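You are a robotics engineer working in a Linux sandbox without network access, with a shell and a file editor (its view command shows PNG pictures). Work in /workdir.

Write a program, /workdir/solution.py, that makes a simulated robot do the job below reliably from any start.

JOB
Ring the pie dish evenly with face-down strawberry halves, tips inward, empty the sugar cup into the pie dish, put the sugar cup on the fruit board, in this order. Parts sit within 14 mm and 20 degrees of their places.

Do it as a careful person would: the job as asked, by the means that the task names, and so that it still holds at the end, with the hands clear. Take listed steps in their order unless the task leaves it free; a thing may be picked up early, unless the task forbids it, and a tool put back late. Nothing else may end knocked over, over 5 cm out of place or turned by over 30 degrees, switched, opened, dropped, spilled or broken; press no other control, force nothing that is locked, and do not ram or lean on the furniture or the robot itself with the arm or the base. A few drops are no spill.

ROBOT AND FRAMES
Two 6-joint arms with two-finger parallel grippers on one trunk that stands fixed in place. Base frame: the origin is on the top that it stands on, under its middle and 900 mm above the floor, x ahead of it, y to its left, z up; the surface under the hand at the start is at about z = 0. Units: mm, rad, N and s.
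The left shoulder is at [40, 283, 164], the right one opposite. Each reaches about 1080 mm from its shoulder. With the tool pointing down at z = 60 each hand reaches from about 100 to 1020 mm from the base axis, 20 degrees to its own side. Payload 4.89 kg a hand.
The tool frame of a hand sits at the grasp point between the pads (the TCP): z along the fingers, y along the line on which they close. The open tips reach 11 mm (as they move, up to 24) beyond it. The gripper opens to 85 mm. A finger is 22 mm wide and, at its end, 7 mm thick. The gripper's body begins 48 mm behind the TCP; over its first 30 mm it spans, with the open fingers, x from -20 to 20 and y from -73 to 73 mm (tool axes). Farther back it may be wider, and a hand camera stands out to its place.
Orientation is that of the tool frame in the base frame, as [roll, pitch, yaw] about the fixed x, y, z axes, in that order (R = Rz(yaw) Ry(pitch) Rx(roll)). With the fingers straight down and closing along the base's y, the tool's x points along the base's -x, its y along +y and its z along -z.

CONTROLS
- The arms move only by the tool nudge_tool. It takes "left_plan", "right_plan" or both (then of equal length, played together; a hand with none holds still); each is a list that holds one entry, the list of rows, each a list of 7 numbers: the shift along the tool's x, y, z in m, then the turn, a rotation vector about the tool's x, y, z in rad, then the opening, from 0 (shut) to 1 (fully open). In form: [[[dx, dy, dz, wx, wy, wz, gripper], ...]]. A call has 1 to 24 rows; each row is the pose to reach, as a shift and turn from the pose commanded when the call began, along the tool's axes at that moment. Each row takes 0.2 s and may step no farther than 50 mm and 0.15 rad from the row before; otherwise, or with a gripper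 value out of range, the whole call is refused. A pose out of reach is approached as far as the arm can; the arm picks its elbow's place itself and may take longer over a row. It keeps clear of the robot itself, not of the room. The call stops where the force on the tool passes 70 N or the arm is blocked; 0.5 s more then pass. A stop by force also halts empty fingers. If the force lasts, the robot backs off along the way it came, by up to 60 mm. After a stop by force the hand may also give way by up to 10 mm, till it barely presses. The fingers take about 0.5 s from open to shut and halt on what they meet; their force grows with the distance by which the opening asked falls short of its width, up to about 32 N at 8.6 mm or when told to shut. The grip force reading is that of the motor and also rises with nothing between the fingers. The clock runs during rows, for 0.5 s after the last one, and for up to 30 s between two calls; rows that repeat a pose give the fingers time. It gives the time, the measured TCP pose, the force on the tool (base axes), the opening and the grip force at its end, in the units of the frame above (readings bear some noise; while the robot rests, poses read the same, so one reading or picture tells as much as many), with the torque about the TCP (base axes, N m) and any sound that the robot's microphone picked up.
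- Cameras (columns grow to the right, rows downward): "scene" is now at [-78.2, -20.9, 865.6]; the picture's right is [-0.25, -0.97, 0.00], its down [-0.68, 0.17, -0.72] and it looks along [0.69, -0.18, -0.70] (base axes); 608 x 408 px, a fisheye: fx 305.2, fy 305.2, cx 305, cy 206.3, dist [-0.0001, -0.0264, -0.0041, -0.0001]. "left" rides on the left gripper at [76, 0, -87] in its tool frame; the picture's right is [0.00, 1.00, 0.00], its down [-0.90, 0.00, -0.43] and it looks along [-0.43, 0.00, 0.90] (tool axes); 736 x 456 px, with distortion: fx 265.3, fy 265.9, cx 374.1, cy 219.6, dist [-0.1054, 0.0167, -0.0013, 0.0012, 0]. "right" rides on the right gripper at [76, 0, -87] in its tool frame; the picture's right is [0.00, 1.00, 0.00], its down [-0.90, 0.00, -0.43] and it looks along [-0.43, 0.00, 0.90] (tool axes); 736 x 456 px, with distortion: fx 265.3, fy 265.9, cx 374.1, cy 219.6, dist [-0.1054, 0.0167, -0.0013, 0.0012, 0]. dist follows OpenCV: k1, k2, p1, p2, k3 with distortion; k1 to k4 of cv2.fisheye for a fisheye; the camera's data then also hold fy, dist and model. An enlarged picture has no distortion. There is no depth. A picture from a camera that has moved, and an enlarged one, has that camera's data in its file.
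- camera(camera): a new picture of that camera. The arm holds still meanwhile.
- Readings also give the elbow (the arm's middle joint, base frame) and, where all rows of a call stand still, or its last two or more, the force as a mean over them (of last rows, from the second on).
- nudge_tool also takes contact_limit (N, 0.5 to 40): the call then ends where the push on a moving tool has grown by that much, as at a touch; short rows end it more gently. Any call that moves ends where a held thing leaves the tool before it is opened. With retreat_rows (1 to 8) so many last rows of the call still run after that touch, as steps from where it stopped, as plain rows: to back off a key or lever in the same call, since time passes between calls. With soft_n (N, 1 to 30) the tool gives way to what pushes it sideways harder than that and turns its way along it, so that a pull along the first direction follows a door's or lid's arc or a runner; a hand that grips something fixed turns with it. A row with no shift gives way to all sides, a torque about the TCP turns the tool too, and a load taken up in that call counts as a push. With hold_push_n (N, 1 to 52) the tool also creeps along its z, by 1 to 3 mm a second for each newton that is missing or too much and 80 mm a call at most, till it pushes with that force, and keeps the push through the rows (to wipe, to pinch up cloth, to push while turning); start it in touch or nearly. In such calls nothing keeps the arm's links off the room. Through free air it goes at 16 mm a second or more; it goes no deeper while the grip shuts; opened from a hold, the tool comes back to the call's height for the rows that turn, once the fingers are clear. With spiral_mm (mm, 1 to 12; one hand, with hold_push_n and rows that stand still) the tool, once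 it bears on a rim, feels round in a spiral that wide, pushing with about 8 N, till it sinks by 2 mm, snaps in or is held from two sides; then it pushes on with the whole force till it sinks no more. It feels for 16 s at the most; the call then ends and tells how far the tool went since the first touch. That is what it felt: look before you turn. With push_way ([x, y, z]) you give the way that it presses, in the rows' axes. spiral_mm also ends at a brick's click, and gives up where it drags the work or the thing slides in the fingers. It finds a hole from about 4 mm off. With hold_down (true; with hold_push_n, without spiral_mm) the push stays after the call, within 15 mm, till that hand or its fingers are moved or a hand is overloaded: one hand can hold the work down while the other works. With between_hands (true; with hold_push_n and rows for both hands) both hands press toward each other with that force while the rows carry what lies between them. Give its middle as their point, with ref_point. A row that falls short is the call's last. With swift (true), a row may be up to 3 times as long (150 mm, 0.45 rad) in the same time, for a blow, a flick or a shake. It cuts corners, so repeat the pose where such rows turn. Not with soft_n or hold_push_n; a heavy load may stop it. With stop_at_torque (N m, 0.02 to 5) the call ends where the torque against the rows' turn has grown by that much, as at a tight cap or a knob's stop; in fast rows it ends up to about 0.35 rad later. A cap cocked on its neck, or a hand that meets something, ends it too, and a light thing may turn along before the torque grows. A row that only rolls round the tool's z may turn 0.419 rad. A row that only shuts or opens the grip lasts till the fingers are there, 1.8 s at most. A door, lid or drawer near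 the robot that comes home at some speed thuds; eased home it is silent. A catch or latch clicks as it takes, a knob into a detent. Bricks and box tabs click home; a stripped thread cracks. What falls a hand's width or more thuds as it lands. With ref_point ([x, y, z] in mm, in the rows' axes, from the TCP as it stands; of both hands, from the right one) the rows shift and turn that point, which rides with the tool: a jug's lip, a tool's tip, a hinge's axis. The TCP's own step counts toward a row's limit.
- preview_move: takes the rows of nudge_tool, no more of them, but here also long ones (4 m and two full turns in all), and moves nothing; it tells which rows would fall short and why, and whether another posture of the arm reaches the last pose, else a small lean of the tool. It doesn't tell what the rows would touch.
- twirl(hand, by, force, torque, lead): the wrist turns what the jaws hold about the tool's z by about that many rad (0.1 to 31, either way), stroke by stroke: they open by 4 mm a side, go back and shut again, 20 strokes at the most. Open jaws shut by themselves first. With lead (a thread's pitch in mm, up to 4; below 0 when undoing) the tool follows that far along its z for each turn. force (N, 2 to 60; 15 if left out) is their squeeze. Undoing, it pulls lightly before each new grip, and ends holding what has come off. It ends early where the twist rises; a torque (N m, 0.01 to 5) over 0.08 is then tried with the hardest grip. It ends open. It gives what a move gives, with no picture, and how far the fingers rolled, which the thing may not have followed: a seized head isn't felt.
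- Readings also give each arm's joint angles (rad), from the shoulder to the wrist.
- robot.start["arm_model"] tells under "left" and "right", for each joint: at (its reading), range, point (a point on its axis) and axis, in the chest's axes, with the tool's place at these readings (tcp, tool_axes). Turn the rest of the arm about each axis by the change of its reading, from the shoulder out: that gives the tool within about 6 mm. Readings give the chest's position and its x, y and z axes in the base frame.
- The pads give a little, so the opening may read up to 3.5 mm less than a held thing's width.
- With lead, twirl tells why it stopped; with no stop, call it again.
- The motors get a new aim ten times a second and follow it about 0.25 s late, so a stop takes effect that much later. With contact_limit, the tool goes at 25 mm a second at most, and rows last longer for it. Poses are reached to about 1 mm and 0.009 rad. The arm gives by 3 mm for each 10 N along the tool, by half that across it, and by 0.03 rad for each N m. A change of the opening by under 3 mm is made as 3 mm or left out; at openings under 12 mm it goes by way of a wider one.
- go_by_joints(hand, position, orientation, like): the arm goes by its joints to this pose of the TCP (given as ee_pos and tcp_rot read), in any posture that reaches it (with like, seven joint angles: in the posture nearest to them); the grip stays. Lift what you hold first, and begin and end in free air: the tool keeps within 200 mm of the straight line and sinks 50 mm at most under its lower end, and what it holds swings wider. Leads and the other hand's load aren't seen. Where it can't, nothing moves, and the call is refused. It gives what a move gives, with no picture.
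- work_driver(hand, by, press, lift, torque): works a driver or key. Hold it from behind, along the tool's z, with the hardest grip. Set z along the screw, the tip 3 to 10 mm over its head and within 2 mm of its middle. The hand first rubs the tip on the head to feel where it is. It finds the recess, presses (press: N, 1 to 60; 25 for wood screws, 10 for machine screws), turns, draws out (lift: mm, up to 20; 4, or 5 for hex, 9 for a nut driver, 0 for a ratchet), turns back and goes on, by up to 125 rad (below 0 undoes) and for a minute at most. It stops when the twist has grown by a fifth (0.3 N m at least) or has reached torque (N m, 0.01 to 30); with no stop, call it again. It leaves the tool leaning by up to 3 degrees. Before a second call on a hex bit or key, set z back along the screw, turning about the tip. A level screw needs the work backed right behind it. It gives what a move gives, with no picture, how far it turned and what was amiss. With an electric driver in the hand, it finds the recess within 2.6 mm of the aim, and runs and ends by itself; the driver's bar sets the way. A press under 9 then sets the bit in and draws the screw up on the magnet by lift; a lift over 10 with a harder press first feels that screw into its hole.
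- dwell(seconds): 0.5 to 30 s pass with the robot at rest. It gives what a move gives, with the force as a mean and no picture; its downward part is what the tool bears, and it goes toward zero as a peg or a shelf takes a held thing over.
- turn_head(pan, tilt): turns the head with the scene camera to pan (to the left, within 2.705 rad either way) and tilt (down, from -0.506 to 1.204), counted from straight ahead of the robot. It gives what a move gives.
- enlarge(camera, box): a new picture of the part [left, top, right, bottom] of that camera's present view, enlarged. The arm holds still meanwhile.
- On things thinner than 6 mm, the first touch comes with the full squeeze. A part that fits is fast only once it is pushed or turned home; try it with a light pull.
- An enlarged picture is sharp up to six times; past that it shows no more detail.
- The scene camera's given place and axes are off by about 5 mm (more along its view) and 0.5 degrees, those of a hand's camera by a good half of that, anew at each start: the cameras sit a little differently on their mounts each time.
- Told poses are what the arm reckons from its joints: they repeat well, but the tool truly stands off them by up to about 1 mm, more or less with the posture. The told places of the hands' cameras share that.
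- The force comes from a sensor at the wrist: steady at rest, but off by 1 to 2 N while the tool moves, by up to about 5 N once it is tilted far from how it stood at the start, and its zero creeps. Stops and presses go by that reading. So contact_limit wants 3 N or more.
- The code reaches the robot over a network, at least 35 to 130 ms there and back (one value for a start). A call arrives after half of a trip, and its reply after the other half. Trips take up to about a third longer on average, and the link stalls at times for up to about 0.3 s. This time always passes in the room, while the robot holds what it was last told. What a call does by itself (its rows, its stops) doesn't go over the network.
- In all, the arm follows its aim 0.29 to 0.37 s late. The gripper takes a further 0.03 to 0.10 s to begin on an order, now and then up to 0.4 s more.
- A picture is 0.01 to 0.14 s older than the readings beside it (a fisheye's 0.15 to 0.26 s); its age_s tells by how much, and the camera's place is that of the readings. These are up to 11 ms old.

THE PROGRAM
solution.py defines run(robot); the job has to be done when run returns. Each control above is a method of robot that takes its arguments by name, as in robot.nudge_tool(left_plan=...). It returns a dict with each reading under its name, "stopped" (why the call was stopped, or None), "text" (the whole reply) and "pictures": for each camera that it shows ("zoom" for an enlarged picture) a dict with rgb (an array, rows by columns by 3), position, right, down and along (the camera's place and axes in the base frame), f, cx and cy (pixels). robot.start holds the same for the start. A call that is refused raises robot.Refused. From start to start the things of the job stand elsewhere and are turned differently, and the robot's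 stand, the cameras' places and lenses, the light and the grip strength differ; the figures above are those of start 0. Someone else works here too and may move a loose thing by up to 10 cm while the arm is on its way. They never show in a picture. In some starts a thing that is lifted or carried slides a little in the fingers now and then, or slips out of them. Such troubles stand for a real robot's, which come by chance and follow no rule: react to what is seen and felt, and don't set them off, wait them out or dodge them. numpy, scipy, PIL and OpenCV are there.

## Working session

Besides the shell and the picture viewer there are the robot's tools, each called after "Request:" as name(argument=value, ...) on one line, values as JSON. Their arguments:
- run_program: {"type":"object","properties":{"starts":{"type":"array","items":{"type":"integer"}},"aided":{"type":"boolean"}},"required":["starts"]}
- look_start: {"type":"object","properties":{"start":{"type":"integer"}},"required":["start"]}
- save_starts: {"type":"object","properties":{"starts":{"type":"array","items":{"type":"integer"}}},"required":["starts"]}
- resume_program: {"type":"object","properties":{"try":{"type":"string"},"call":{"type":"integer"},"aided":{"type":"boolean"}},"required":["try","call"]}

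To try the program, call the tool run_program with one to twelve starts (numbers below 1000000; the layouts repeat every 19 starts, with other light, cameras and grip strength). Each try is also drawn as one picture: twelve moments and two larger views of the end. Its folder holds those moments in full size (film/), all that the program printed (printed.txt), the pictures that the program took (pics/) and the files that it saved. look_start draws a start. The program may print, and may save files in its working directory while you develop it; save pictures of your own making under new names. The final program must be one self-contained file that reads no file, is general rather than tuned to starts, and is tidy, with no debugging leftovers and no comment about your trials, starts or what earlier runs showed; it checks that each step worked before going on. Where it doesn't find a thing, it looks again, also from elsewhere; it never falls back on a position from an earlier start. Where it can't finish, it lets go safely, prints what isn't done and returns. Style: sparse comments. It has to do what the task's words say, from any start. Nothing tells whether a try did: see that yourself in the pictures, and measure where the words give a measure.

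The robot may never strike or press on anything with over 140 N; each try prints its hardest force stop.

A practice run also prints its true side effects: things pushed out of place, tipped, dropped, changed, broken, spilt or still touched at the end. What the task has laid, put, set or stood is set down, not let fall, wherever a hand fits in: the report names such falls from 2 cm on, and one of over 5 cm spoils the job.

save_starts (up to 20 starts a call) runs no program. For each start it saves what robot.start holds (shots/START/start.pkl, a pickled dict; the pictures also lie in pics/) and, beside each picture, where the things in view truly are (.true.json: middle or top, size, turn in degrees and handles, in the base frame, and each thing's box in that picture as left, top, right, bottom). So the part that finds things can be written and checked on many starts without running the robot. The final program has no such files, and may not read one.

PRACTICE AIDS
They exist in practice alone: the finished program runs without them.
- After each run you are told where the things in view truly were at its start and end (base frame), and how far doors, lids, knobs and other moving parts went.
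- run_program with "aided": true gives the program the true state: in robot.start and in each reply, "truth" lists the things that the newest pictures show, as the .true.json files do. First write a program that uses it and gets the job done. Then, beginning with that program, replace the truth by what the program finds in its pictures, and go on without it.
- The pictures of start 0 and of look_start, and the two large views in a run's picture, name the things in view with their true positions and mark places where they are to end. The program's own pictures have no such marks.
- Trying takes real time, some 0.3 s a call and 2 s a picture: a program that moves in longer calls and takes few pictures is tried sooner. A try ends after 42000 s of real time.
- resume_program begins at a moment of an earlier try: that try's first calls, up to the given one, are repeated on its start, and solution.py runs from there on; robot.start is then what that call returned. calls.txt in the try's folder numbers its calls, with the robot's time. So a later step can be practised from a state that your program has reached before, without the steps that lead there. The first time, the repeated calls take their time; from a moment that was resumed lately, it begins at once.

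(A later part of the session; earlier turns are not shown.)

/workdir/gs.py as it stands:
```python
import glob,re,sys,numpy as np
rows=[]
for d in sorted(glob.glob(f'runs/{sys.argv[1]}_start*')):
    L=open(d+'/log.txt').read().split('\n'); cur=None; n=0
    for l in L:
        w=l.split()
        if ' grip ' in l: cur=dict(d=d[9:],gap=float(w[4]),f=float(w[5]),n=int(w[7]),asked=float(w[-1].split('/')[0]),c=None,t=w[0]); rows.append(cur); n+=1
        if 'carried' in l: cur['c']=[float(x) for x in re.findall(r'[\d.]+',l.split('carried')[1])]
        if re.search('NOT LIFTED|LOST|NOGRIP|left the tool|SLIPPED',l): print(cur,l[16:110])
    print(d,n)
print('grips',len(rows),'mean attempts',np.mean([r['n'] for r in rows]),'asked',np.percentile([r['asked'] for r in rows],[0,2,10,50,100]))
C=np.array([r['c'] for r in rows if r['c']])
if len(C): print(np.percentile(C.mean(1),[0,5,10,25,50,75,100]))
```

Request:
run_program(starts=[117,108,101,7,105,5], aided=true)

```text
start 117: the program ran to its end; ended at 594 s after 376 calls; force stops 0; side effects: halved berry broken; picture: runs/042_start117/film.png
truly, at the start (base frame, mm): pie dish middle [691.0, -140.0, 20.0], turned -119.0 degrees; strawberry half middle [594.0, 267.0, 21.0], turned -64.0 degrees; strawberry half middle [591.0, 205.0, 21.0], turned 87.0 degrees; strawberry half middle [614.0, 146.0, 21.0], turned -87.0 degrees; strawberry half middle [623.0, 81.0, 21.0], turned -106.0 degrees; strawberry half middle [665.0, 248.0, 21.0], turned 127.0 degrees; strawberry half middle [688.0, 186.0, 21.0], turned -96.0 degrees; strawberry half middle [685.0, 123.0, 21.0], turned 126.0 degrees; sugar cup middle [676.0, -336.0, 17.0], turned -175.0 degrees; fruit board middle [642.0, 180.0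, 6.0], turned -81.0 degrees; strawberry slice middle [385.0, -98.0, 70.0], turned -155.0 degrees; strawberry slice middle [383.0, -123.0, 54.0], turned -47.0 degrees; strawberry slice middle [394.0, -84.0, 60.0], turned 86.0 degrees; strawberry slice middle [372.0, -105.0, 60.0], turned 126.0 degrees; strawberry slice middle [366.0, -128.0, 55.0], turned -32.0 degrees; strawberry top middle [459.0, 181.0, 21.0], turned -116.0 degrees
truly, at the end (base frame, mm): pie dish middle [691.0, -140.0, 20.0], turned -119.0 degrees; strawberry half middle [592.0, 280.0, 27.0], turned -54.0 degrees; strawberry half middle [586.0, 256.0, 19.0], turned 87.0 degrees; strawberry half middle [613.0, 145.0, 21.0], turned -86.0 degrees; strawberry half middle [624.0, 82.0, 21.0], turned -105.0 degrees; strawberry half middle [663.0, 249.0, 21.0], turned 129.0 degrees; strawberry half middle [687.0, 186.0, 21.0], turned -94.0 degrees; strawberry half middle [684.0, 121.0, 21.0], turned 125.0 degrees; sugar cup middle [676.0, -336.0, 17.0], turned -175.0 degrees; fruit board middle [642.0, 180.0, 6.0], turned -81.0 degrees; strawberry top middle [484.0, 181.0, 13.0], turned -98.0 degrees; strawberry top middle [459.0, 181.0, 21.0], turned -116.0 degrees; strawberry top middle [473.0, 237.0, 10.0], turned -101.0 degrees; strawberry top middle [446.0, 209.0, 10.0], turned -96.0 degrees; strawberry top middle [421.0, 179.0, 11.0], turned -111.0 degrees; clamshell lid middle [415.0, 196.0, 13.0], turned to 180.0 degrees (shut 0.0, open 180.0)
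truly, parts that move: kitchen scale tare button slides from 0 (shut) to 2 (open) mm: -0 at the start, -0 to -0 on the way, -0 at the end; clamshell lid turns from 0 (shut) to 180 (open) degrees: 180 at the start, 180 to 180 on the way, 180 at the end

start 108: the program ran to its end; ended at 556 s after 362 calls; force stops 0; side effects: none; picture: runs/042_start108/film.png
truly, at the start (base frame, mm): pie dish middle [667.0, -147.0, 20.0], turned 4.0 degrees; strawberry half middle [706.0, 141.0, 21.0], turned 106.0 degrees; strawberry half middle [720.0, 201.0, 21.0], turned -103.0 degrees; strawberry half middle [708.0, 263.0, 21.0], turned 82.0 degrees; strawberry half middle [710.0, 330.0, 21.0], turned 63.0 degrees; strawberry half middle [639.0, 173.0, 21.0], turned -63.0 degrees; strawberry half middle [628.0, 238.0, 21.0], turned 74.0 degrees; strawberry half middle [642.0, 299.0, 21.0], turned -65.0 degrees; sugar cup middle [607.0, -356.0, 17.0], turned 125.0 degrees; fruit board middle [674.0, 235.0, 6.0], turned 89.0 degrees; strawberry slice middle [385.0, -148.0, 70.0], turned -155.0 degrees; strawberry slice middle [394.0, -134.0, 60.0], turned 86.0 degrees; strawberry slice middle [387.0, -131.0, 55.0], turned 4.0 degrees; strawberry slice middle [372.0, -155.0, 60.0], turned 126.0 degrees; strawberry slice middle [393.0, -156.0, 48.0], turned -38.0 degrees; strawberry slice middle [383.0, -173.0, 54.0], turned -47.0 degrees
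truly, at the end (base frame, mm): pie dish middle [667.0, -147.0, 20.0], turned 4.0 degrees; strawberry half middle [705.0, 144.0, 21.0], turned 108.0 degrees; strawberry half middle [723.0, 200.0, 21.0], turned -103.0 degrees; strawberry half middle [708.0, 259.0, 21.0], turned 83.0 degrees; strawberry half middle [693.0, 386.0, 14.0], turned 58.0 degrees; strawberry half middle [642.0, 174.0, 21.0], turned -63.0 degrees; strawberry half middle [627.0, 238.0, 21.0], turned 76.0 degrees; strawberry half middle [723.0, 330.0, 21.0], turned -65.0 degrees; sugar cup middle [607.0, -356.0, 17.0], turned 125.0 degrees; fruit board middle [674.0, 235.0, 6.0], turned 89.0 degrees; strawberry middle [447.0, 256.0, 15.0], turned 76.0 degrees; strawberry middle [442.0, 303.0, 14.0], turned -71.0 degrees; strawberry top middle [473.0, 188.0, 10.0], turned -101.0 degrees; strawberry top middle [484.0, 131.0, 13.0], turned -98.0 degrees; strawberry top middle [446.0, 160.0, 10.0], turned -96.0 degrees; strawberry middle [404.0, 250.0, 15.0], turned -106.0 degrees
truly, parts that move: clamshell lid turns from 0 (shut) to 180 (open) degrees: 180 at the start, 180 to 180 on the way, 180 at the end; scraps tub handle turns from -138 (shut) to 138 (open) degrees: -138 at the start, -138 to -138 on the way, -138 at the end; scraps tub lid turns from 0 (shut) to 108 (open) degrees: -0 at the start, -0 to -0 on the way, -0 at the end

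start 101: the program ran to its end; ended at 756 s after 475 calls; force stops 0; side effects: none; picture: runs/042_start101/film.png
truly, at the start (base frame, mm): pie dish middle [658.0, -254.0, 20.0], turned -74.0 degrees; strawberry half middle [687.0, -55.0, 21.0], turned 108.0 degrees; strawberry half middle [700.0, 5.0, 21.0], turned -102.0 degrees; strawberry half middle [686.0, 67.0, 21.0], turned 84.0 degrees; strawberry half middle [686.0, 134.0, 21.0], turned 65.0 degrees; strawberry half middle [620.0, -26.0, 21.0], turned -62.0 degrees; strawberry half middle [606.0, 39.0, 21.0], turned 76.0 degrees; strawberry half middle [619.0, 101.0, 21.0], turned -63.0 degrees; sugar cup middle [634.0, -477.0, 17.0], turned -141.0 degrees; fruit board middle [653.0, 38.0, 6.0], turned 90.0 degrees; strawberry top middle [459.0, 131.0, 21.0], turned -116.0 degrees; strawberry top middle [484.0, 131.0, 13.0], turned -98.0 degrees; strawberry top middle [473.0, 187.0, 10.0], turned -101.0 degrees; strawberry top middle [446.0, 159.0, 10.0], turned -96.0 degrees; strawberry top middle [421.0, 129.0, 11.0], turned -111.0 degrees; clamshell lid middle [415.0, 146.0, 13.0], turned to 180.0 degrees (shut 0.0, open 180.0)
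truly, at the end (base frame, mm): pie dish middle [658.0, -254.0, 20.0], turned -74.0 degrees; strawberry half middle [686.0, -54.0, 21.0], turned 108.0 degrees; strawberry half middle [699.0, 7.0, 21.0], turned -101.0 degrees; strawberry half middle [684.0, 65.0, 21.0], turned 83.0 degrees; strawberry half middle [687.0, 135.0, 21.0], turned 65.0 degrees; strawberry half middle [622.0, -24.0, 21.0], turned -61.0 degrees; strawberry half middle [606.0, 38.0, 21.0], turned 75.0 degrees; strawberry half middle [619.0, 99.0, 21.0], turned -61.0 degrees; sugar cup middle [634.0, -477.0, 17.0], turned -141.0 degrees; fruit board middle [653.0, 38.0, 6.0], turned 90.0 degrees; strawberry top middle [484.0, 131.0, 13.0], turned -98.0 degrees; strawberry top middle [459.0, 131.0, 21.0], turned -116.0 degrees; strawberry top middle [473.0, 187.0, 10.0], turned -101.0 degrees; strawberry top middle [446.0, 159.0, 10.0], turned -96.0 degrees; strawberry top middle [421.0, 129.0, 11.0], turned -111.0 degrees; clamshell lid middle [415.0, 146.0, 13.0], turned to 180.0 degrees (shut 0.0, open 180.0)
truly, parts that move: clamshell lid turns from 0 (shut) to 180 (open) degrees: 180 at the start, 180 to 180 on the way, 180 at the end

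start 7: the program ran to its end; ended at 687 s after 414 calls; force stops 0; side effects: none; picture: runs/042_start7/film.png
truly, at the start (base frame, mm): pie dish middle [645.0, -116.0, 20.0], turned 24.0 degrees; strawberry half middle [631.0, 168.0, 21.0], turned 98.0 degrees; strawberry half middle [653.0, 226.0, 21.0], turned -111.0 degrees; strawberry half middle [650.0, 289.0, 21.0], turned 75.0 degrees; strawberry half middle [660.0, 354.0, 21.0], turned 56.0 degrees; strawberry half middle [569.0, 208.0, 21.0], turned -71.0 degrees; strawberry half middle [567.0, 274.0, 21.0], turned 66.0 degrees; strawberry half middle [589.0, 333.0, 21.0], turned -72.0 degrees; sugar cup middle [555.0, -313.0, 17.0], turned -112.0 degrees; fruit board middle [612.0, 265.0, 6.0], turned 81.0 degrees; strawberry top middle [409.0, 281.0, 21.0], turned -116.0 degrees; strawberry top middle [434.0, 281.0, 13.0], turned -98.0 degrees; strawberry slice middle [335.0, 2.0, 70.0], turned -155.0 degrees; strawberry slice middle [333.0, -23.0, 54.0], turned -47.0 degrees; strawberry slice middle [316.0, -28.0, 55.0], turned -32.0 degrees; strawberry slice middle [343.0, -6.0, 48.0], turned -38.0 degrees
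truly, at the end (base frame, mm): pie dish middle [645.0, -116.0, 20.0], turned 24.0 degrees; strawberry half middle [630.0, 167.0, 21.0], turned 99.0 degrees; strawberry half middle [652.0, 225.0, 21.0], turned -110.0 degrees; strawberry half middle [650.0, 290.0, 21.0], turned 76.0 degrees; strawberry half middle [660.0, 352.0, 21.0], turned 56.0 degrees; strawberry half middle [570.0, 207.0, 21.0], turned -70.0 degrees; strawberry half middle [564.0, 273.0, 21.0], turned 66.0 degrees; strawberry half middle [589.0, 335.0, 21.0], turned -72.0 degrees; sugar cup middle [555.0, -313.0, 17.0], turned -112.0 degrees; fruit board middle [612.0, 265.0, 6.0], turned 81.0 degrees; strawberry top middle [423.0, 337.0, 10.0], turned -101.0 degrees; strawberry top middle [409.0, 281.0, 21.0], turned -116.0 degrees; strawberry top middle [396.0, 309.0, 10.0], turned -96.0 degrees; strawberry middle [398.0, 406.0, 15.0], turned 76.0 degrees; strawberry top middle [371.0, 279.0, 11.0], turned -111.0 degrees; strawberry top middle [363.0, 330.0, 11.0], turned -90.0 degrees
truly, parts that move: kitchen scale tare button slides from 0 (shut) to 2 (open) mm: -0 at the start, -0 to -0 on the way, -0 at the end; clamshell lid turns from 0 (shut) to 180 (open) degrees: 180 at the start, 180 to 180 on the way, 180 at the end

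start 105: the program ran to its end; ended at 697 s after 442 calls; force stops 0; side effects: none; picture: runs/042_start105/film.png
truly, at the start (base frame, mm): pie dish middle [675.0, -209.0, 20.0], turned -95.0 degrees; strawberry half middle [683.0, -23.0, 21.0], turned 104.0 degrees; strawberry half middle [699.0, 37.0, 21.0], turned -105.0 degrees; strawberry half middle [689.0, 99.0, 21.0], turned 81.0 degrees; strawberry half middle [693.0, 166.0, 21.0], turned 62.0 degrees; strawberry half middle [617.0, 11.0, 21.0], turned -65.0 degrees; strawberry half middle [608.0, 76.0, 21.0], turned 72.0 degrees; strawberry half middle [624.0, 137.0, 21.0], turned -66.0 degrees; sugar cup middle [657.0, -377.0, 17.0], turned 128.0 degrees; fruit board middle [654.0, 72.0, 6.0], turned 87.0 degrees; strawberry slice middle [394.0, -34.0, 60.0], turned 86.0 degrees; strawberry slice middle [385.0, -48.0, 70.0], turned -155.0 degrees; kitchen scale middle [650.0, -510.0, 9.0], turned -90.0 degrees; strawberry slice middle [357.0, -18.0, 56.0], turned 110.0 degrees; strawberry slice middle [365.0, -9.0, 51.0], turned -86.0 degrees; strawberry slice middle [387.0, -32.0, 55.0], turned 4.0 degrees
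truly, at the end (base frame, mm): pie dish middle [675.0, -209.0, 20.0], turned -95.0 degrees; strawberry half middle [679.0, -24.0, 21.0], turned 105.0 degrees; strawberry half middle [701.0, 35.0, 21.0], turned -103.0 degrees; strawberry half middle [690.0, 99.0, 21.0], turned 82.0 degrees; strawberry half middle [692.0, 164.0, 21.0], turned 63.0 degrees; strawberry half middle [618.0, 12.0, 21.0], turned -64.0 degrees; strawberry half middle [609.0, 78.0, 21.0], turned 74.0 degrees; strawberry half middle [626.0, 138.0, 21.0], turned -66.0 degrees; sugar cup middle [657.0, -377.0, 17.0], turned 128.0 degrees; fruit board middle [654.0, 72.0, 6.0], turned 87.0 degrees; strawberry top middle [484.0, 231.0, 13.0], turned -98.0 degrees; strawberry top middle [459.0, 231.0, 21.0], turned -116.0 degrees; strawberry top middle [473.0, 287.0, 10.0], turned -101.0 degrees; strawberry top middle [446.0, 259.0, 10.0], turned -96.0 degrees; strawberry top middle [421.0, 229.0, 11.0], turned -111.0 degrees; clamshell lid middle [415.0, 246.0, 13.0], turned to 180.0 degrees (shut 0.0, open 180.0)
truly, parts that move: kitchen scale tare button slides from 0 (shut) to 2 (open) mm: -0 at the start, -0 to -0 on the way, -0 at the end; clamshell lid turns from 0 (shut) to 180 (open) degrees: 180 at the start, 180 to 180 on the way, 180 at the end

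start 5: the program ran to its end; ended at 727 s after 480 calls; force stops 0; side effects: none; picture: runs/042_start5/film.png
truly, at the start (base frame, mm): pie dish middle [634.0, -135.0, 20.0], turned -57.0 degrees; strawberry half middle [678.0, 95.0, 21.0], turned 114.0 degrees; strawberry half middle [685.0, 156.0, 21.0], turned -96.0 degrees; strawberry half middle [664.0, 216.0, 21.0], turned 90.0 degrees; strawberry half middle [658.0, 282.0, 21.0], turned 71.0 degrees; strawberry half middle [608.0, 117.0, 21.0], turned -56.0 degrees; strawberry half middle [588.0, 180.0, 21.0], turned 81.0 degrees; strawberry half middle [594.0, 243.0, 21.0], turned -57.0 degrees; sugar cup middle [551.0, -323.0, 17.0], turned 100.0 degrees; fruit board middle [635.0, 183.0, 6.0], turned 96.0 degrees; strawberry top middle [434.0, 281.0, 13.0], turned -98.0 degrees; strawberry top middle [409.0, 281.0, 21.0], turned -116.0 degrees; strawberry top middle [423.0, 337.0, 10.0], turned -101.0 degrees; strawberry top middle [396.0, 309.0, 10.0], turned -96.0 degrees; sugar dish middle [385.0, -385.0, 23.0], turned -90.0 degrees; strawberry top middle [371.0, 279.0, 11.0], turned -111.0 degrees
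truly, at the end (base frame, mm): pie dish middle [567.0, -142.0, 20.0], turned -58.0 degrees; strawberry half middle [678.0, 95.0, 21.0], turned 115.0 degrees; strawberry half middle [684.0, 156.0, 21.0], turned -94.0 degrees; strawberry half middle [664.0, 213.0, 21.0], turned 90.0 degrees; strawberry half middle [658.0, 282.0, 21.0], turned 72.0 degrees; strawberry half middle [609.0, 117.0, 21.0], turned -55.0 degrees; strawberry half middle [587.0, 180.0, 21.0], turned 82.0 degrees; strawberry half middle [593.0, 244.0, 21.0], turned -57.0 degrees; sugar cup middle [551.0, -323.0, 17.0], turned 100.0 degrees; fruit board middle [635.0, 183.0, 6.0], turned 96.0 degrees; strawberry top middle [434.0, 281.0, 13.0], turned -98.0 degrees; strawberry top middle [409.0, 281.0, 21.0], turned -116.0 degrees; strawberry top middle [423.0, 337.0, 10.0], turned -101.0 degrees; strawberry top middle [396.0, 309.0, 10.0], turned -96.0 degrees; strawberry top middle [371.0, 279.0, 11.0], turned -111.0 degrees; clamshell lid middle [365.0, 296.0, 13.0], turned to 180.0 degrees (shut 0.0, open 180.0)
truly, parts that move: kitchen scale tare button slides from 0 (shut) to 2 (open) mm: -0 at the start, -0 to -0 on the way, -0 at the end; clamshell lid turns from 0 (shut) to 180 (open) degrees: 180 at the start, 180 to 180 on the way, 180 at the end
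```

```bash
cd /workdir && python3 gs.py 042
```

```text
{'d': 'start101', 'gap': 35.6, 'f': 1.2, 'n': 2, 'asked': 35.23, 'c': None, 't': '32.7'} T LIFTED
runs/042_start101 35
runs/042_start105 35
{'d': 'start108', 'gap': 35.2, 'f': 1.4, 'n': 2, 'asked': 35.23, 'c': [1.0, 1.3, 1.0], 't': '490.0'} OGRIP 35.35/0.1 35.23/0.1 35.11/0.2 34.99/0.0 34.87/0.0 34.75/0.1 34.63/0.2 34.51/0.1 34.39/0.
runs/042_start108 26
{'d': 'start117', 'gap': 35.2, 'f': 1.1, 'n': 5, 'asked': 35.07, 'c': [1.0, 0.8, 0.6], 't': '19.5'} OGRIP 35.35/0.1 35.23/0.2 35.11/0.1 34.99/0.0 34.87/0.2 34.75/0.0 34.63/0.0 34.51/0.0 34.39/0.
runs/042_start117 26
{'d': 'start5', 'gap': 35.5, 'f': 1.2, 'n': 5, 'asked': 35.17, 'c': None, 't': '682.0'} OT LIFTED
runs/042_start5 35
runs/042_start7 35
grips 192 mean attempts 3.8125 asked [34.97 34.99 35.09 35.21 35.23]
[0.36666667 0.7        0.83       1.175      1.4        1.625
 2.3       ]
```

```bash
cd /workdir && wc -l src/*.py && cat build.py && cat src/c_job.py
```

```text
  341 src/a_vision.py
  141 src/b_arm.py
  799 src/c_job.py
   47 src/dev.py
 1328 total
import sys
s=''.join(open(f'src/{n}.py').read() for n in('a_vision','b_arm','c_job'))
if len(sys.argv)>1 and sys.argv[1]=='final':
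    s=''.join(l for l in s.splitlines(True) if '#DEV' not in l)
else:
    s+=open('src/dev.py').read()
    for f in sys.argv[1:]: s+=open(f).read()
compile(s,'solution.py','exec'); open('solution.py','w').write(s); print(len(s.splitlines()),'lines')


# ---------------------------------------------------------------- the job

COUNTER_MIDDLE, COUNTER_REACH = np.array([620.0, 0.0]), np.array([240.0, 700.0])
RING_R = 53.0            # the cut ends then lie just inside the dish's wall
GRIP_BACK = 7.5          # a half is held this far behind its middle, where it is widest
OPEN_GAP, RELEASE_GAP, SLIDE_GAP = 47.0, 41.5, 14.0
FLANK_GAP, RIM_GAP = 35.35, 37.0   # the pads first touch a face-down half, and one that lies otherwise
PRESS_HEIGHT = 15.0      # where the fingertips meet the back of a half
CARRY_Z = 71.5           # a held half just clears the dish's rim
CUP_GRIP_Z, CUP_CARRY_Z, CUP_GAP = 30.0, 77.0, 62.0
CUP_LEAN, POUR_LEAN = np.radians(56), np.radians(-70)


class GiveUp(Exception):
    pass


def grip_point(xy, tip):
    return xy - GRIP_BACK * unit(tip)


def rim_of(half):
    """Points round a half where it is widest."""
    rim = ON_END[np.abs(ON_END[:, 2] - 10) < 1] if half.on_end else FACE_DOWN[FACE_DOWN[:, 2] < 0.1]
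    flat = half.xy + rim[:, :2] @ [unit(half.tip), unit(half.tip + np.pi / 2)]
    return np.c_[flat, np.full(len(flat), half.z + (11 if half.face_up or half.on_end else 1))]


def turning_poses(half):
    """Where the hand takes a face-up or standing half, and where it has turned that half past its balance."""
    poses = ((-10, 29, 22), (3, 27, -22)) if half.on_end else ((-19.7, 24.5, 63), (-0.5, 31.5, -52))
    return [(half.xy + along * unit(half.tip), half.z + height, half.tip + np.pi, np.radians(lean))
            for along, height, lean in poses]


def likely_cups(views):
    """Places that look like the cup, the likeliest first."""
    rims = find_rims(views, COUNTER_MIDDLE, COUNTER_REACH, CUP_R, CUP_H, 1.5, 16)
    return [xy for xy, _ in sorted(rims, key=lambda rim: -rim[1] - steel_look(views, rim[0], CUP_H))[:3]]


class Job:
    def __init__(self, robot):
        self.robot = robot
        self.arms = [Arm(robot, "left"), Arm(robot, "right")]
        self.arm = None
        self.dish = self.board = self.slipped_at = None
        self.inside, self.outside, self.bystanders, self.cup_guesses = [], [], [], []
        self.failed_grips, self.slides = [], []
        self.count = 0
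        self.tolerance = 6.5, np.radians(11)
        self.cup_full = True

    def use(self, arm):
        """Gives the working space to this arm."""
        for other in self.arms:
            if other is not arm:
                other.park()
        self.arm = arm
        return arm

    def nearest_arm(self, xy):
        return min(self.arms, key=lambda arm: dist(arm.base, xy))

    def look_down_on(self, xy, z, radius, height=LOOK_Z):
        """A picture from above, by the working arm if it gets there."""
        arm = self.arm or self.nearest_arm(xy)
        pose = arm.vantage(xy, height)
        if pose is None:
            arm = self.nearest_arm(xy)
            pose = arm.vantage(xy, height)
        if pose is None:
            raise GiveUp("a thing is out of reach")
        self.use(arm).travel(*pose)
        return arm.look(xy, z, radius)

    # ------------------------------------------------------------ finding things

    def survey(self, attempt):
        """Wide pictures of the counter from both hands, from another place at each attempt."""
        x, spread, z, yaw = [(640, 0, 290, 0.0), (600, 80, 260, 0.5), (670, -30, 250, -0.4)][attempt % 3]
        spots = [np.array([x, 170.0 + spread]), np.array([x, -300.0 - spread])]
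        for arm in self.arms:
            if arm.z < LOOK_Z - 10:
                arm.go(z=LOOK_Z)
        for arm, spot in sorted(zip(self.arms, spots), key=lambda pair: pair[0] is not self.arm):
            arm.go(spot, z, yaw * arm.outward, 0.0, FULL_GAP)
        tag("survey")  #DEV
        return [view for arm in self.arms for view in (arm.look(), arm.look(arm.xy - 30 * unit(arm.yaw), 20, 170))]

    def level_at(self, xy):
        if self.dish is not None and dist(xy, self.dish) < DISH_R - 8:
            return FLOOR_Z
        return BOARD_Z if off_board(self.board, xy) < 0 else 0.0

    def halves_in(self, view):
        """Every red thing of about a half's size, as (half, outline)."""
        found = []
        for blob in red_blobs(view):
            seen = view.cast(blob.rays, 15.0)
            widths = np.ptp(seen @ COMPASS, axis=0)
            if widths.min() > 14 and 28 < widths.max() < 100:
                found.append((fit_half(view, blob, self.level_at(seen.mean(0))), blob.rays))
        return found

    def find_laden_board(self):
        """Finds the board by the halves on it; gives the pictures in which it was found."""
        for attempt in range(3):
            views = self.survey(attempt)
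            fits = [fit_half(view, blob, BOARD_Z) for view in views for blob in red_blobs(view)]
            spots = np.array([half.xy for half in fits if half.misfit < 1.6]).reshape(-1, 2)
            while len(spots):
                near = dist(spots[:, None], spots) < 130
                group = near[near.sum(1).argmax()]
                self.board, score = max((find_board(view, spots[group].mean(0), 90) for view in views[::2]),
                                        key=lambda found: found[1])
                log("board", score); check("fruit board", self.board.xy)  #DEV
                if score > 0.5 and (off_board(self.board, spots[group]) < 0).mean() > 0.5:
                    return views
                spots = spots[~group]
        raise GiveUp("the fruit board was not found")

    def first_look(self):
        opening = [View(self.robot.start["pictures"][arm.side], arm.mount) for arm in self.arms]
        views = self.find_laden_board()
        for view in opening:
            things = [half for half, _ in self.halves_in(view)]
            self.bystanders += [half.xy for half in things if half.z != BOARD_Z]
            self.count = max(self.count, sum(half.z == BOARD_Z and half.misfit < 3 for half in things))
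        self.cup_guesses = likely_cups(views)
        log("cups", self.cup_guesses); check("sugar cup", self.cup_guesses[0])  #DEV
        self.find_dish(views)
        self.use(self.nearest_arm(self.board.xy))
        self.look_at_board()
        self.count = max(self.count, len(self.outside))
        if not self.count:
            raise GiveUp("no strawberry halves were found")

    def find_dish(self, views=None):
        for attempt in range(3):
            guesses = find_rims(views or self.survey(attempt), COUNTER_MIDDLE, COUNTER_REACH, DISH_R - 2, DISH_H - 2,
                                1.5, 3)
            log("dishes", guesses); check("pie dish", guesses[0][0])  #DEV
            if any(self.see_dish(xy) for xy, score in guesses if score > 0.35):
                return
            views = None
        raise GiveUp("the pie dish was not found")

    def see_dish(self, near):
        """Measures the dish and the halves in it from above; false if it is not near that place."""
        for _ in range(2):
            tag("dish")  #DEV
            view = self.look_down_on(near, DISH_H, DISH_R + 10)
            (xy, score), = find_rims([view], near, 40, DISH_R - 0.5, DISH_H - 1, 0.7)
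            log("dish", score); check("pie dish", xy)  #DEV
            if score < 0.35:
                return False
            if dist(xy, near) < 12:
                self.dish = xy
                self.inside = [half for half, _ in self.halves_in(view) if dist(half.xy, xy) < FLOOR_R]
                for half in self.inside: check("strawberry half", half.xy, half)  #DEV
                return True
            near = xy
        return False

    def look_into_dish(self):
        if not self.see_dish(self.dish):
            self.find_dish()

    def look_at_board(self):
        """Measures the board and the halves on it."""
        for attempt in range(4):
            tag("board")  #DEV
            view = self.look_down_on(self.board.xy, BOARD_Z, 400, 240.0)
            board, score = find_board(view, self.board.xy, 130)
            log("board", score); check("fruit board", board.xy)  #DEV
            if score < 0.5:
                self.board = max((find_board(wide, self.board.xy, 200) for wide in self.survey(attempt)[::2]),
                                 key=lambda found: found[1])[0]
                continue
            settled, self.board = dist(board.xy, self.board.xy) < 25, board
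            if settled:
                self.outside = [half for half, _ in self.halves_in(view) if half.z == BOARD_Z]
                for half in self.outside: check("strawberry half", half.xy, half)  #DEV
                return
        raise GiveUp("the fruit board was not found")

    def strays_in(self, view):
        """Halves near the board or the dish that are not accounted for, the likeliest first."""
        known = self.bystanders + [other.xy for other in self.inside + self.outside]
        return sorted((half for half, _ in self.halves_in(view)
                       if min(off_board(self.board, half.xy), dist(half.xy, self.dish) - DISH_R) < 140
                       and self.aside(half.xy) > -140 and all(dist(half.xy, xy) > 20 for xy in known)
                       and dist(half.xy, self.dish) > FLOOR_R - 10), key=lambda half: half.misfit)

    def find_strays(self, attempt):
        """Looks round the board and the dish for missing halves, then closely, and not through the glass."""
        tag("stray")  #DEV
        spots = [self.board.xy + share * (self.dish - self.board.xy)
                 for share in ((0.5, 0.0, 1.0), (0.3, 0.8, -0.3, 1.3))[attempt % 2]]
        for spot in spots if self.slipped_at is None else [self.slipped_at] + spots:
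            for guess in self.strays_in(self.look_down_on(spot, 0.0, 500, 240.0 + 30 * (attempt % 2)))[:3]:
                view = self.look_down_on(guess.xy + 35 * unit(bearing(guess.xy - self.dish)), 0.0, 130)
                self.outside += [half for half in self.strays_in(view) if dist(half.xy, guess.xy) < 60
                                 and half.misfit < 3 + 2 * attempt][:self.missing()]
                for half in self.outside: check("strawberry half", half.xy, half)  #DEV
                if not self.missing():
                    return

    def missing(self):
        return max(self.count - len(self.inside) - len(self.outside), 0)

    def aside(self, xy):
        """How far a point lies beyond the row in which the board and the dish stand."""
        return xy[0] - (self.board.xy[0] + self.dish[0]) / 2

    def calibrate(self, arm, halves):
        """Finds how the hand camera really sits, from the halves seen from three sides."""
        halves = [half for half in halves if half.misfit < GOOD_FIT and not half.face_up]
        if arm.calibrated or len(halves) < 3:
            return
        self.use(arm)
        middle = np.mean([half.xy for half in halves], 0)
        while not arm.reaches(middle, 150, arm.heading(middle)):
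            middle = middle + 15 * unit(bearing(arm.base - middle))
        sightings = []
        tag("calib")  #DEV
        for turn, height in ((-1.7, 150), (0.0, 110), (1.7, 150)):
            arm.travel(middle, height, arm.heading(middle) + turn, gap=FULL_GAP)
            view = arm.look()
            for half, rays in self.halves_in(view):
                k = int(np.argmin([dist(half.xy, other.xy) for other in halves]))
                if half.misfit < GOOD_FIT and dist(half.xy, halves[k].xy) < 14:
                    sightings.append((view, rays, k))
        if len(sightings) >= 8 and len({id(view) for view, _, _ in sightings}) == 3:
            error = calibrate(arm.mount, sightings, halves)
            log("calib", arm.side, len(sightings), error, arm.mount[:3], np.degrees(arm.mount[3:]))  #DEV
            arm.calibrated = error < 0.9
            if not arm.calibrated:
                arm.mount[:] = 0

    # ------------------------------------------------------------ room for the fingers

    def neighbours(self, half):
        return [other for other in self.inside + self.outside if dist(other.xy, half.xy) > 15]

    def room(self, points, level, others):
        """About how far points over this level stay from the dish's wall, the board and other halves."""
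        xy, z = points[:, :2], points[:, 2]
        beyond_wall = dist(xy, self.dish) - np.interp(z, [0, DISH_H], [FLOOR_R + 3.5, DISH_R - 1.5])
        gaps = [np.maximum((-beyond_wall if level == FLOOR_Z else beyond_wall) - 2, z - DISH_H - 1)]
        if level < BOARD_Z:
            gaps.append(np.maximum(off_board(self.board, xy), z - BOARD_Z))
        for other in others:
            along, across = [unit(other.tip), unit(other.tip + np.pi / 2)] @ (xy - other.xy).T
            up = np.maximum(z - other.z - 18 * (other.face_up or other.misfit > GOOD_FIT) - 25 * other.on_end, 0)
            gaps.append(np.max([np.hypot(across, up) - np.interp(along, *np.transpose(PROFILE)),
                                np.abs(along) - PROFILE[-1][0], z - other.z - (45 if other.on_end else 25)], 0))
        return float(np.min(gaps))

    def grip_room(self, half, others, gap=RELEASE_GAP):
        """The room that the fingers have round a half; none where it may lean on the board or hide behind glass."""
        hand = hand_at(grip_point(half.xy, half.tip), half.z + tips(gap), half.tip, 0.0, gap)
        room = min(self.room(hand, half.z, others), abs(off_board(self.board, half.xy)) - 8)
        if half.z == 0:
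            room = min(room, off_board(self.board, rim_of(half)[:, :2]).min() + 1, dist(half.xy, self.dish) - 138)
        return room

    def untried(self, half):
        return all(dist(half.xy, xy) > 5 for xy in self.failed_grips)

    def can_grip(self, half):
        return half.misfit < GOOD_FIT and self.untried(half) and self.grip_room(half, self.neighbours(half)) > 1.5

    def can_turn(self, arm, half, others):
        poses, margin = turning_poses(half), 2 if half.on_end else 8
        return ((half.on_end or off_board(self.board, half.xy) < -35) and all(arm.reaches(*pose) for pose in poses)
                and arm.reaches(half.xy, TRAVEL_Z, half.tip + np.pi)
                and all(self.room(hand_at(*pose, OPEN_GAP), half.z, others) > margin for pose in poses))

    # ------------------------------------------------------------ planning the ring

    def places(self, phase):
        return [(self.dish + RING_R * unit(angle), wrap(angle + np.pi)) for angle in phase + circle(self.count)]

    def sort_ring(self, phase):
        """For the ring at this phase: its free places, and the halves in the dish that are on none."""
< truncated lines 304-501 >
...       self.failed_grips.append(half.xy)
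            arm.grip(OPEN_GAP)
        arm.go(z=TRAVEL_Z, step=15)

    def move_half(self, half, place):
        _, arm, flip = self.way_to_carry(half, *place)
        log("move", arm.side, half.xy, "->", place[0], "flip", flip, "up" * half.face_up)  #DEV
        self.begin_on(arm, half)
        half = self.take_half(arm, half, flip)
        if half is not None:
            lift = arm.z - half.z
            arm.go(z=CARRY_Z, step=15)
            for spot, insist in ((place, False), ((half.xy, half.tip), True)):
                if not self.holds_half(arm) or self.lay_half(arm, spot, flip, lift, insist):
                    break
            if arm.asked_gap < RELEASE_GAP:
                log("SLIPPED", arm.pos)  #DEV
                self.slipped_at = arm.xy
                arm.grip(RELEASE_GAP)
        arm.go(z=TRAVEL_Z, step=20)

    def hover(self, arm, half, flip, gap):
        """Brings the open hand over a half; gives it as seen from there, or None if the plan no longer holds."""
        tag("hover")  #DEV
        planned = half
        for _ in range(3):
            arm.travel(grip_point(half.xy, half.tip), CARRY_Z, half.tip + np.pi + flip, 0.0, gap)
            seen = [other for other, _ in self.halves_in(arm.look(half.xy, half.z + 8 * half.face_up, 52))
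                    if dist(other.xy, half.xy) < 25 and other.misfit < GOOD_FIT]
            if not seen:
                log("not seen", planned.xy)  #DEV
                self.failed_grips.append(planned.xy)
                return None
            before, half = half, min(seen, key=lambda other: other.misfit)
            check("strawberry half", half.xy, half)  #DEV
            if dist(half.xy, before.xy) < 8 and abs(wrap(half.tip - before.tip)) < 0.18:
                if half.face_up == planned.face_up and self.grip_room(half, self.neighbours(planned)) > 0:
                    return half
                break
            if not arm.reaches(grip_point(half.xy, half.tip), TRAVEL_Z, half.tip + np.pi + flip):
                break
        log("replan", half.xy)  #DEV
        if half.z == FLOOR_Z:
            self.failed_grips.append(planned.xy)
        else:
            self.outside.append(half)
        return None

    def take_half(self, arm, half, flip):
        """Grips a half lightly across its width; gives it as last seen, or None."""
        gap = OPEN_GAP if self.grip_room(half, self.neighbours(half), OPEN_GAP) > 4 else RELEASE_GAP
        half = self.hover(arm, half, flip, gap)
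        if half is None:
            return None
        xy, yaw = grip_point(half.xy, half.tip), half.tip + np.pi + flip
        ground = half.z + tips(gap)
        arm.go(xy, CARRY_Z - 5, yaw, 0.0)
        if arm.go(xy, ground + 4, yaw, 0.0, step=5, touch=3):
            arm.go(xy, ground - 4, yaw, 0.0, step=1.5, touch=3)
        log("touch", arm.z - ground, gap)  #DEV
        if arm.z < ground + 3.5:
            half = half._replace(z=arm.z - tips(gap))
            arm.go(xy, half.z + tips(34) + 0.7, yaw, 0.0)
            if self.squeeze_lightly(arm, half):
                return half
            arm.grip(gap)
        self.failed_grips.append(half.xy)
        return None

    def squeeze_lightly(self, arm, half):
        """Centres the half, then shuts ever farther till the pads just bear; a millimetre more would bruise it."""
        gap, felt = RIM_GAP if half.face_up or half.on_end else FLANK_GAP, False
        arm.grip(gap)
        tries = [f"{gap:.2f}/{arm.squeeze}"]  #DEV
        for attempt in range(24):
            gap -= 0.02 if felt else 0.12
            arm.grip(RELEASE_GAP, gap)
            tries.append(f"{gap:.2f}/{arm.squeeze}")  #DEV
            if arm.squeeze > max(1.15 - 0.04 * attempt, 0.6):
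                log("grip", arm.gap, arm.squeeze, "n", len(tries), *tries[-10:])  #DEV
                return True
            felt = felt or arm.squeeze > 0.35
        log("NOGRIP", *tries)  #DEV
        return False

    def holds_half(self, arm):
        """By the grip force or, where that is too faint to tell, by the red beside both fingertips."""
        if arm.squeeze > 0.55:
            return True
        tag("holds")  #DEV
        view = arm.look()
        flanks = [view.plan(Grid(arm.xy + side * unit(arm.yaw + np.pi / 2), 2.5, 0.5), arm.z - tips(arm.gap) + 4)[0]
                  for side in (-12, 12)]
        log("holds?", arm.squeeze, [float(fruit_colour(flank)[1].mean()) for flank in flanks])  #DEV
        return all(fruit_colour(flank)[1].mean() > 0.5 for flank in flanks)

    def lay_half(self, arm, place, flip, lift, insist=False):
        """Carries the held half, whose face is `lift` under the TCP, to a place and sets it down."""
        xy, yaw = grip_point(*place), place[1] + np.pi + flip
        arm.go(xy, CARRY_Z, yaw, 0.0, step=30)
        if not self.holds_half(arm):
            return False
        tag("held")  #DEV
        view = arm.look()
        expected = arm.xy + GRIP_BACK * unit(place[1])
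        held = sorted((fit_half(view, blob, arm.z - lift) for blob in red_blobs(view)
                       if dist(view.cast(blob.rays, arm.z - lift).mean(0), expected) < 25),
                      key=lambda half: half.misfit)
        log("held", arm.gap, arm.squeeze, [(h.xy - expected, np.degrees(wrap(h.tip - place[1])), h.misfit) for h in held])  #DEV
        if held and held[0].misfit < GOOD_FIT:
            twist = np.clip(wrap(place[1] - held[0].tip), -0.3, 0.3)
            offset = held[0].xy - arm.xy
            yaw, xy = yaw + twist, place[0] - dist(offset) * unit(bearing(offset) + twist)
        ground = self.level_at(place[0]) + lift
        if arm.go(xy, ground + 30, yaw, 0.0, touch=4) and arm.go(xy, ground + 6, yaw, 0.0, step=4, touch=3):
            arm.go(xy, ground + 0.5, yaw, 0.0, step=1.5, touch=3)
        log("laid", arm.z - ground, arm.squeeze)  #DEV
        if not self.holds_half(arm) or (arm.z > ground + 7 and not insist):
            arm.go(z=CARRY_Z, step=15)
            return False
        arm.grip(RELEASE_GAP)
        arm.go(z=CARRY_Z, step=12)
        return True

    # ------------------------------------------------------------ the sugar

    def cup_yaws(self, arm, xy, z, leans=(CUP_LEAN,)):
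        """Hand headings, best first, at which these leans are within reach; the fingers point inward."""
        yaws = arm.outward * np.pi / 2 + np.radians(sorted(range(-165, 181, 15), key=abs))
        return [yaw for yaw in yaws if all(arm.reaches(xy, z, yaw, lean) for lean in leans)]

    def clear_of_dish(self, xy, yaw):
        """Whether the leaning hand round a cup at xy stays off the dish's rim."""
        hand = np.array([(along, side * out) for along, out in ((-24, 40), (0, 42), (30, 58), (52, 73)) for side in (-1, 1)])
        off = dist(xy + hand @ [unit(yaw), unit(yaw + np.pi / 2)], self.dish) - DISH_R
        return np.all(off > 5) or np.all(off < -12)

    def see_cup(self, view, near, rim_z, reach):
        """The middle of the upright cup's rim, or None; notes whether sugar is left in it."""
        (xy, score), = find_rims([view], near, reach, CUP_R, rim_z - 0.5, 0.4)
        grains = graininess(view, xy, rim_z - CUP_H + 8)
        log("cup", score, grains, steel_look([view], xy, rim_z)); check("sugar cup", xy)  #DEV
        if score < 0.85:
            return None
        self.cup_full, self.cup_guesses = grains > 0.018, [xy]
        return xy

    def cup_below(self, arm, near, rim_z, reach):
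        return self.see_cup(arm.look(near, rim_z, CUP_R + reach + 8), near, rim_z, reach)

    def find_cup(self):
        """Looks down on the likely places, and over the whole counter again if it is at none."""
        for attempt in range(4):
            tag("findcup")  #DEV
            for near in self.cup_guesses:
                arm, rim_z = self.nearest_arm(near), self.level_at(near) + CUP_H
                pose = arm.vantage(near, LOOK_Z)
                if pose:
                    self.use(arm).travel(*pose)
                    xy = self.cup_below(arm, near, rim_z, 40)
                    if xy is not None:
                        return xy
            self.cup_guesses = likely_cups(self.survey(attempt))
        raise GiveUp("the sugar cup was not found standing")

    def holds_cup(self, arm):
        return abs(arm.gap - 2 * CUP_R) < 7 and arm.squeeze > 8

    def take_cup(self):
        """Takes the cup from the side and lifts it; gives the arm that holds it."""
        for attempt in range(5):
            xy = self.find_cup()
            tag("cup")  #DEV
            arm, level = self.nearest_arm(xy), self.level_at(xy)
            yaws = sorted(self.cup_yaws(arm, xy, level + CUP_GRIP_Z), key=lambda yaw: not self.clear_of_dish(xy, yaw))
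            if not yaws:
                raise GiveUp("the sugar cup is out of reach")
            yaw = yaws[attempt // 2 * 3 % len(yaws)]
            self.use(arm).travel(xy, level + TRAVEL_Z, yaw, CUP_LEAN, CUP_GAP)
            xy = self.cup_below(arm, xy, level + CUP_H, 25)
            if xy is None:
                continue
            arm.go(xy, level + CUP_GRIP_Z + 45, yaw, CUP_LEAN)
            if arm.go(xy, level + CUP_GRIP_Z, yaw, CUP_LEAN, step=4, touch=4):
                seen = self.cup_below(arm, xy, level + CUP_H, 12)
                if seen is not None and dist(seen, xy) < 7:
                    arm.grip(0)
                    log("cupgrip", arm.gap, arm.squeeze)  #DEV
                    if self.holds_cup(arm):
                        arm.go(z=CUP_CARRY_Z, step=12)
                    if self.holds_cup(arm):
                        return arm
                    arm.grip(CUP_GAP)
            arm.go(z=TRAVEL_Z + level, step=15)
        raise GiveUp("the sugar cup could not be taken")

    def carry_cup(self, arm, xy, z, yaw, lean=CUP_LEAN, **pace):
        """Moves the held cup; false if it has slipped out, or met something."""
        moved = self.holds_cup(arm) and arm.go(xy, z, yaw, lean, **pace)
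        self.cup_guesses = [arm.xy]
        return moved and self.holds_cup(arm)

    def stand_cup(self, arm, xy, yaw):
        """Carries the cup to a place, sets it down and lifts the hand off."""
        ground = CUP_GRIP_Z + self.level_at(xy)
        if self.carry_cup(arm, xy, CUP_CARRY_Z, yaw, step=25):
            tag("stand")  #DEV
            seen = self.cup_below(arm, xy, CUP_CARRY_Z - CUP_GRIP_Z + CUP_H, 14)
            xy = xy if seen is None else xy + arm.xy - seen
            if self.carry_cup(arm, xy, ground + 10, yaw, step=5, touch=4):
                self.carry_cup(arm, xy, ground - 8, yaw, step=1.5, touch=3)
            log("stood", arm.z - ground)  #DEV
        self.let_go(arm)

    def ring_below(self, arm):
        """Whether the ring is where it was last seen, by the parts of it that show past the cup."""
        view = arm.look()
        parts = [view.cast(blob.rays, FLOOR_Z + 8) for blob in red_blobs(view)]
        matches = sum(any(dist(part, half.xy).max() < 33 for part in parts) for half in self.inside)
        log("ring below", matches)  #DEV
        return matches >= len(self.inside) - 2

    def tip_cup(self, arm, xy, yaw, steepest):
        """Turns the cup over above xy and back, with the camera kept above the dish."""
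        for lean, turn in ((-0.35, 0.1), (-0.79, 0.035), (-1.01, 0.035), (steepest, 0.05)):
            z = max(CUP_CARRY_Z, 68 - CAMERA_OUT * np.sin(lean) - CAMERA_BACK * np.cos(lean))
            if not self.carry_cup(arm, xy, z, yaw, lean, turn=turn):
                break
        else:
            self.robot.dwell(seconds=1.5)
        arm.go(xy, max(arm.z - 25, CUP_CARRY_Z + 10), yaw, max(arm.lean, -0.5), turn=0.1)
        arm.go(xy, CUP_CARRY_Z, yaw, CUP_LEAN, turn=0.1)

    def pour(self):
        """Empties the cup into the middle of the ring; gives the arm that still holds it, if one does."""
        confirmed = False
        for _ in range(5):
            arm = self.take_cup()
            tag("pour")  #DEV
            home = arm.xy, arm.yaw
            for steepest in POUR_LEAN - np.radians([0, 12, 20]):
                yaws = self.cup_yaws(arm, self.dish, 110, [CUP_LEAN, 0, steepest])
                if not yaws:
                    break
                xy = self.dish + 10 * unit(yaws[0])
                if not self.carry_cup(arm, xy, CUP_CARRY_Z, yaws[0], step=25) or not (confirmed or self.ring_below(arm)):
                    break
                self.tip_cup(arm, xy, yaws[0], steepest)
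                if not self.holds_cup(arm):
                    break
                self.cup_below(arm, xy, CUP_CARRY_Z - CUP_GRIP_Z + CUP_H, 14)
                if not self.cup_full:
                    return arm
            self.stand_cup(arm, *home)
            self.find_cup()
            if not self.cup_full:
                return None
            dish = self.dish
            self.lay_ring()
            confirmed = dist(dish, self.dish) < 10
        raise GiveUp("the sugar would not leave the cup")

    def put_cup_away(self, arm):
        for _ in range(5):
            arm = arm or self.take_cup()
            xy = self.board.xy
            while not self.cup_yaws(arm, xy, CUP_GRIP_Z + BOARD_Z) and dist(xy, arm.xy) > 10:
                xy = xy + 10 * unit(bearing(arm.xy - xy))
            yaws = self.cup_yaws(arm, xy, CUP_GRIP_Z + BOARD_Z) or [arm.yaw]
            self.stand_cup(arm, xy, max(yaws, key=lambda yaw: self.clear_of_dish(xy, yaw)))
            self.look_at_board()
            if dist(self.find_cup(), self.board.xy) < 9:
                return
            arm = None
        raise GiveUp("the sugar cup would not stay on the board")

    def let_go(self, arm):
        """Opens the hand, after lowering whatever it still holds till that touches down."""
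        if arm.squeeze > 0.35 and arm.z > CUP_GRIP_Z + BOARD_Z + 12:
            arm.go(z=tips(arm.gap), step=3, touch=4)
        arm.grip(min(arm.gap + 17, FULL_GAP))
        arm.go(z=max(arm.z, TRAVEL_Z + BOARD_Z), step=15)

    def work(self):
        """Does the job; names each step as it begins."""
        yield "ring the pie dish with the halves"
        self.first_look()
        self.calibrate(self.arm, self.outside)
        self.lay_ring()
        self.look_at_board()
        yield "empty the sugar cup into the dish"
        self.calibrate(self.nearest_arm(self.cup_guesses[0]), self.inside)
        self.lay_ring()
        self.tolerance = 11.0, np.radians(17)
        arm = self.pour()
        yield "put the cup on the fruit board"
        self.put_cup_away(arm)
        yield "check that the ring still holds"
        self.lay_ring()


def run(robot):
    robot = Rec(robot)  #DEV
    job, step = Job(robot), None
    try:
        for step in job.work():
            pass
    except (GiveUp, robot.Refused) as reason:
        print(f"Not done from this step on: {step} ({reason})")
        if job.arm:
            job.let_go(job.arm)
    for arm in job.arms:
        arm.park()
```

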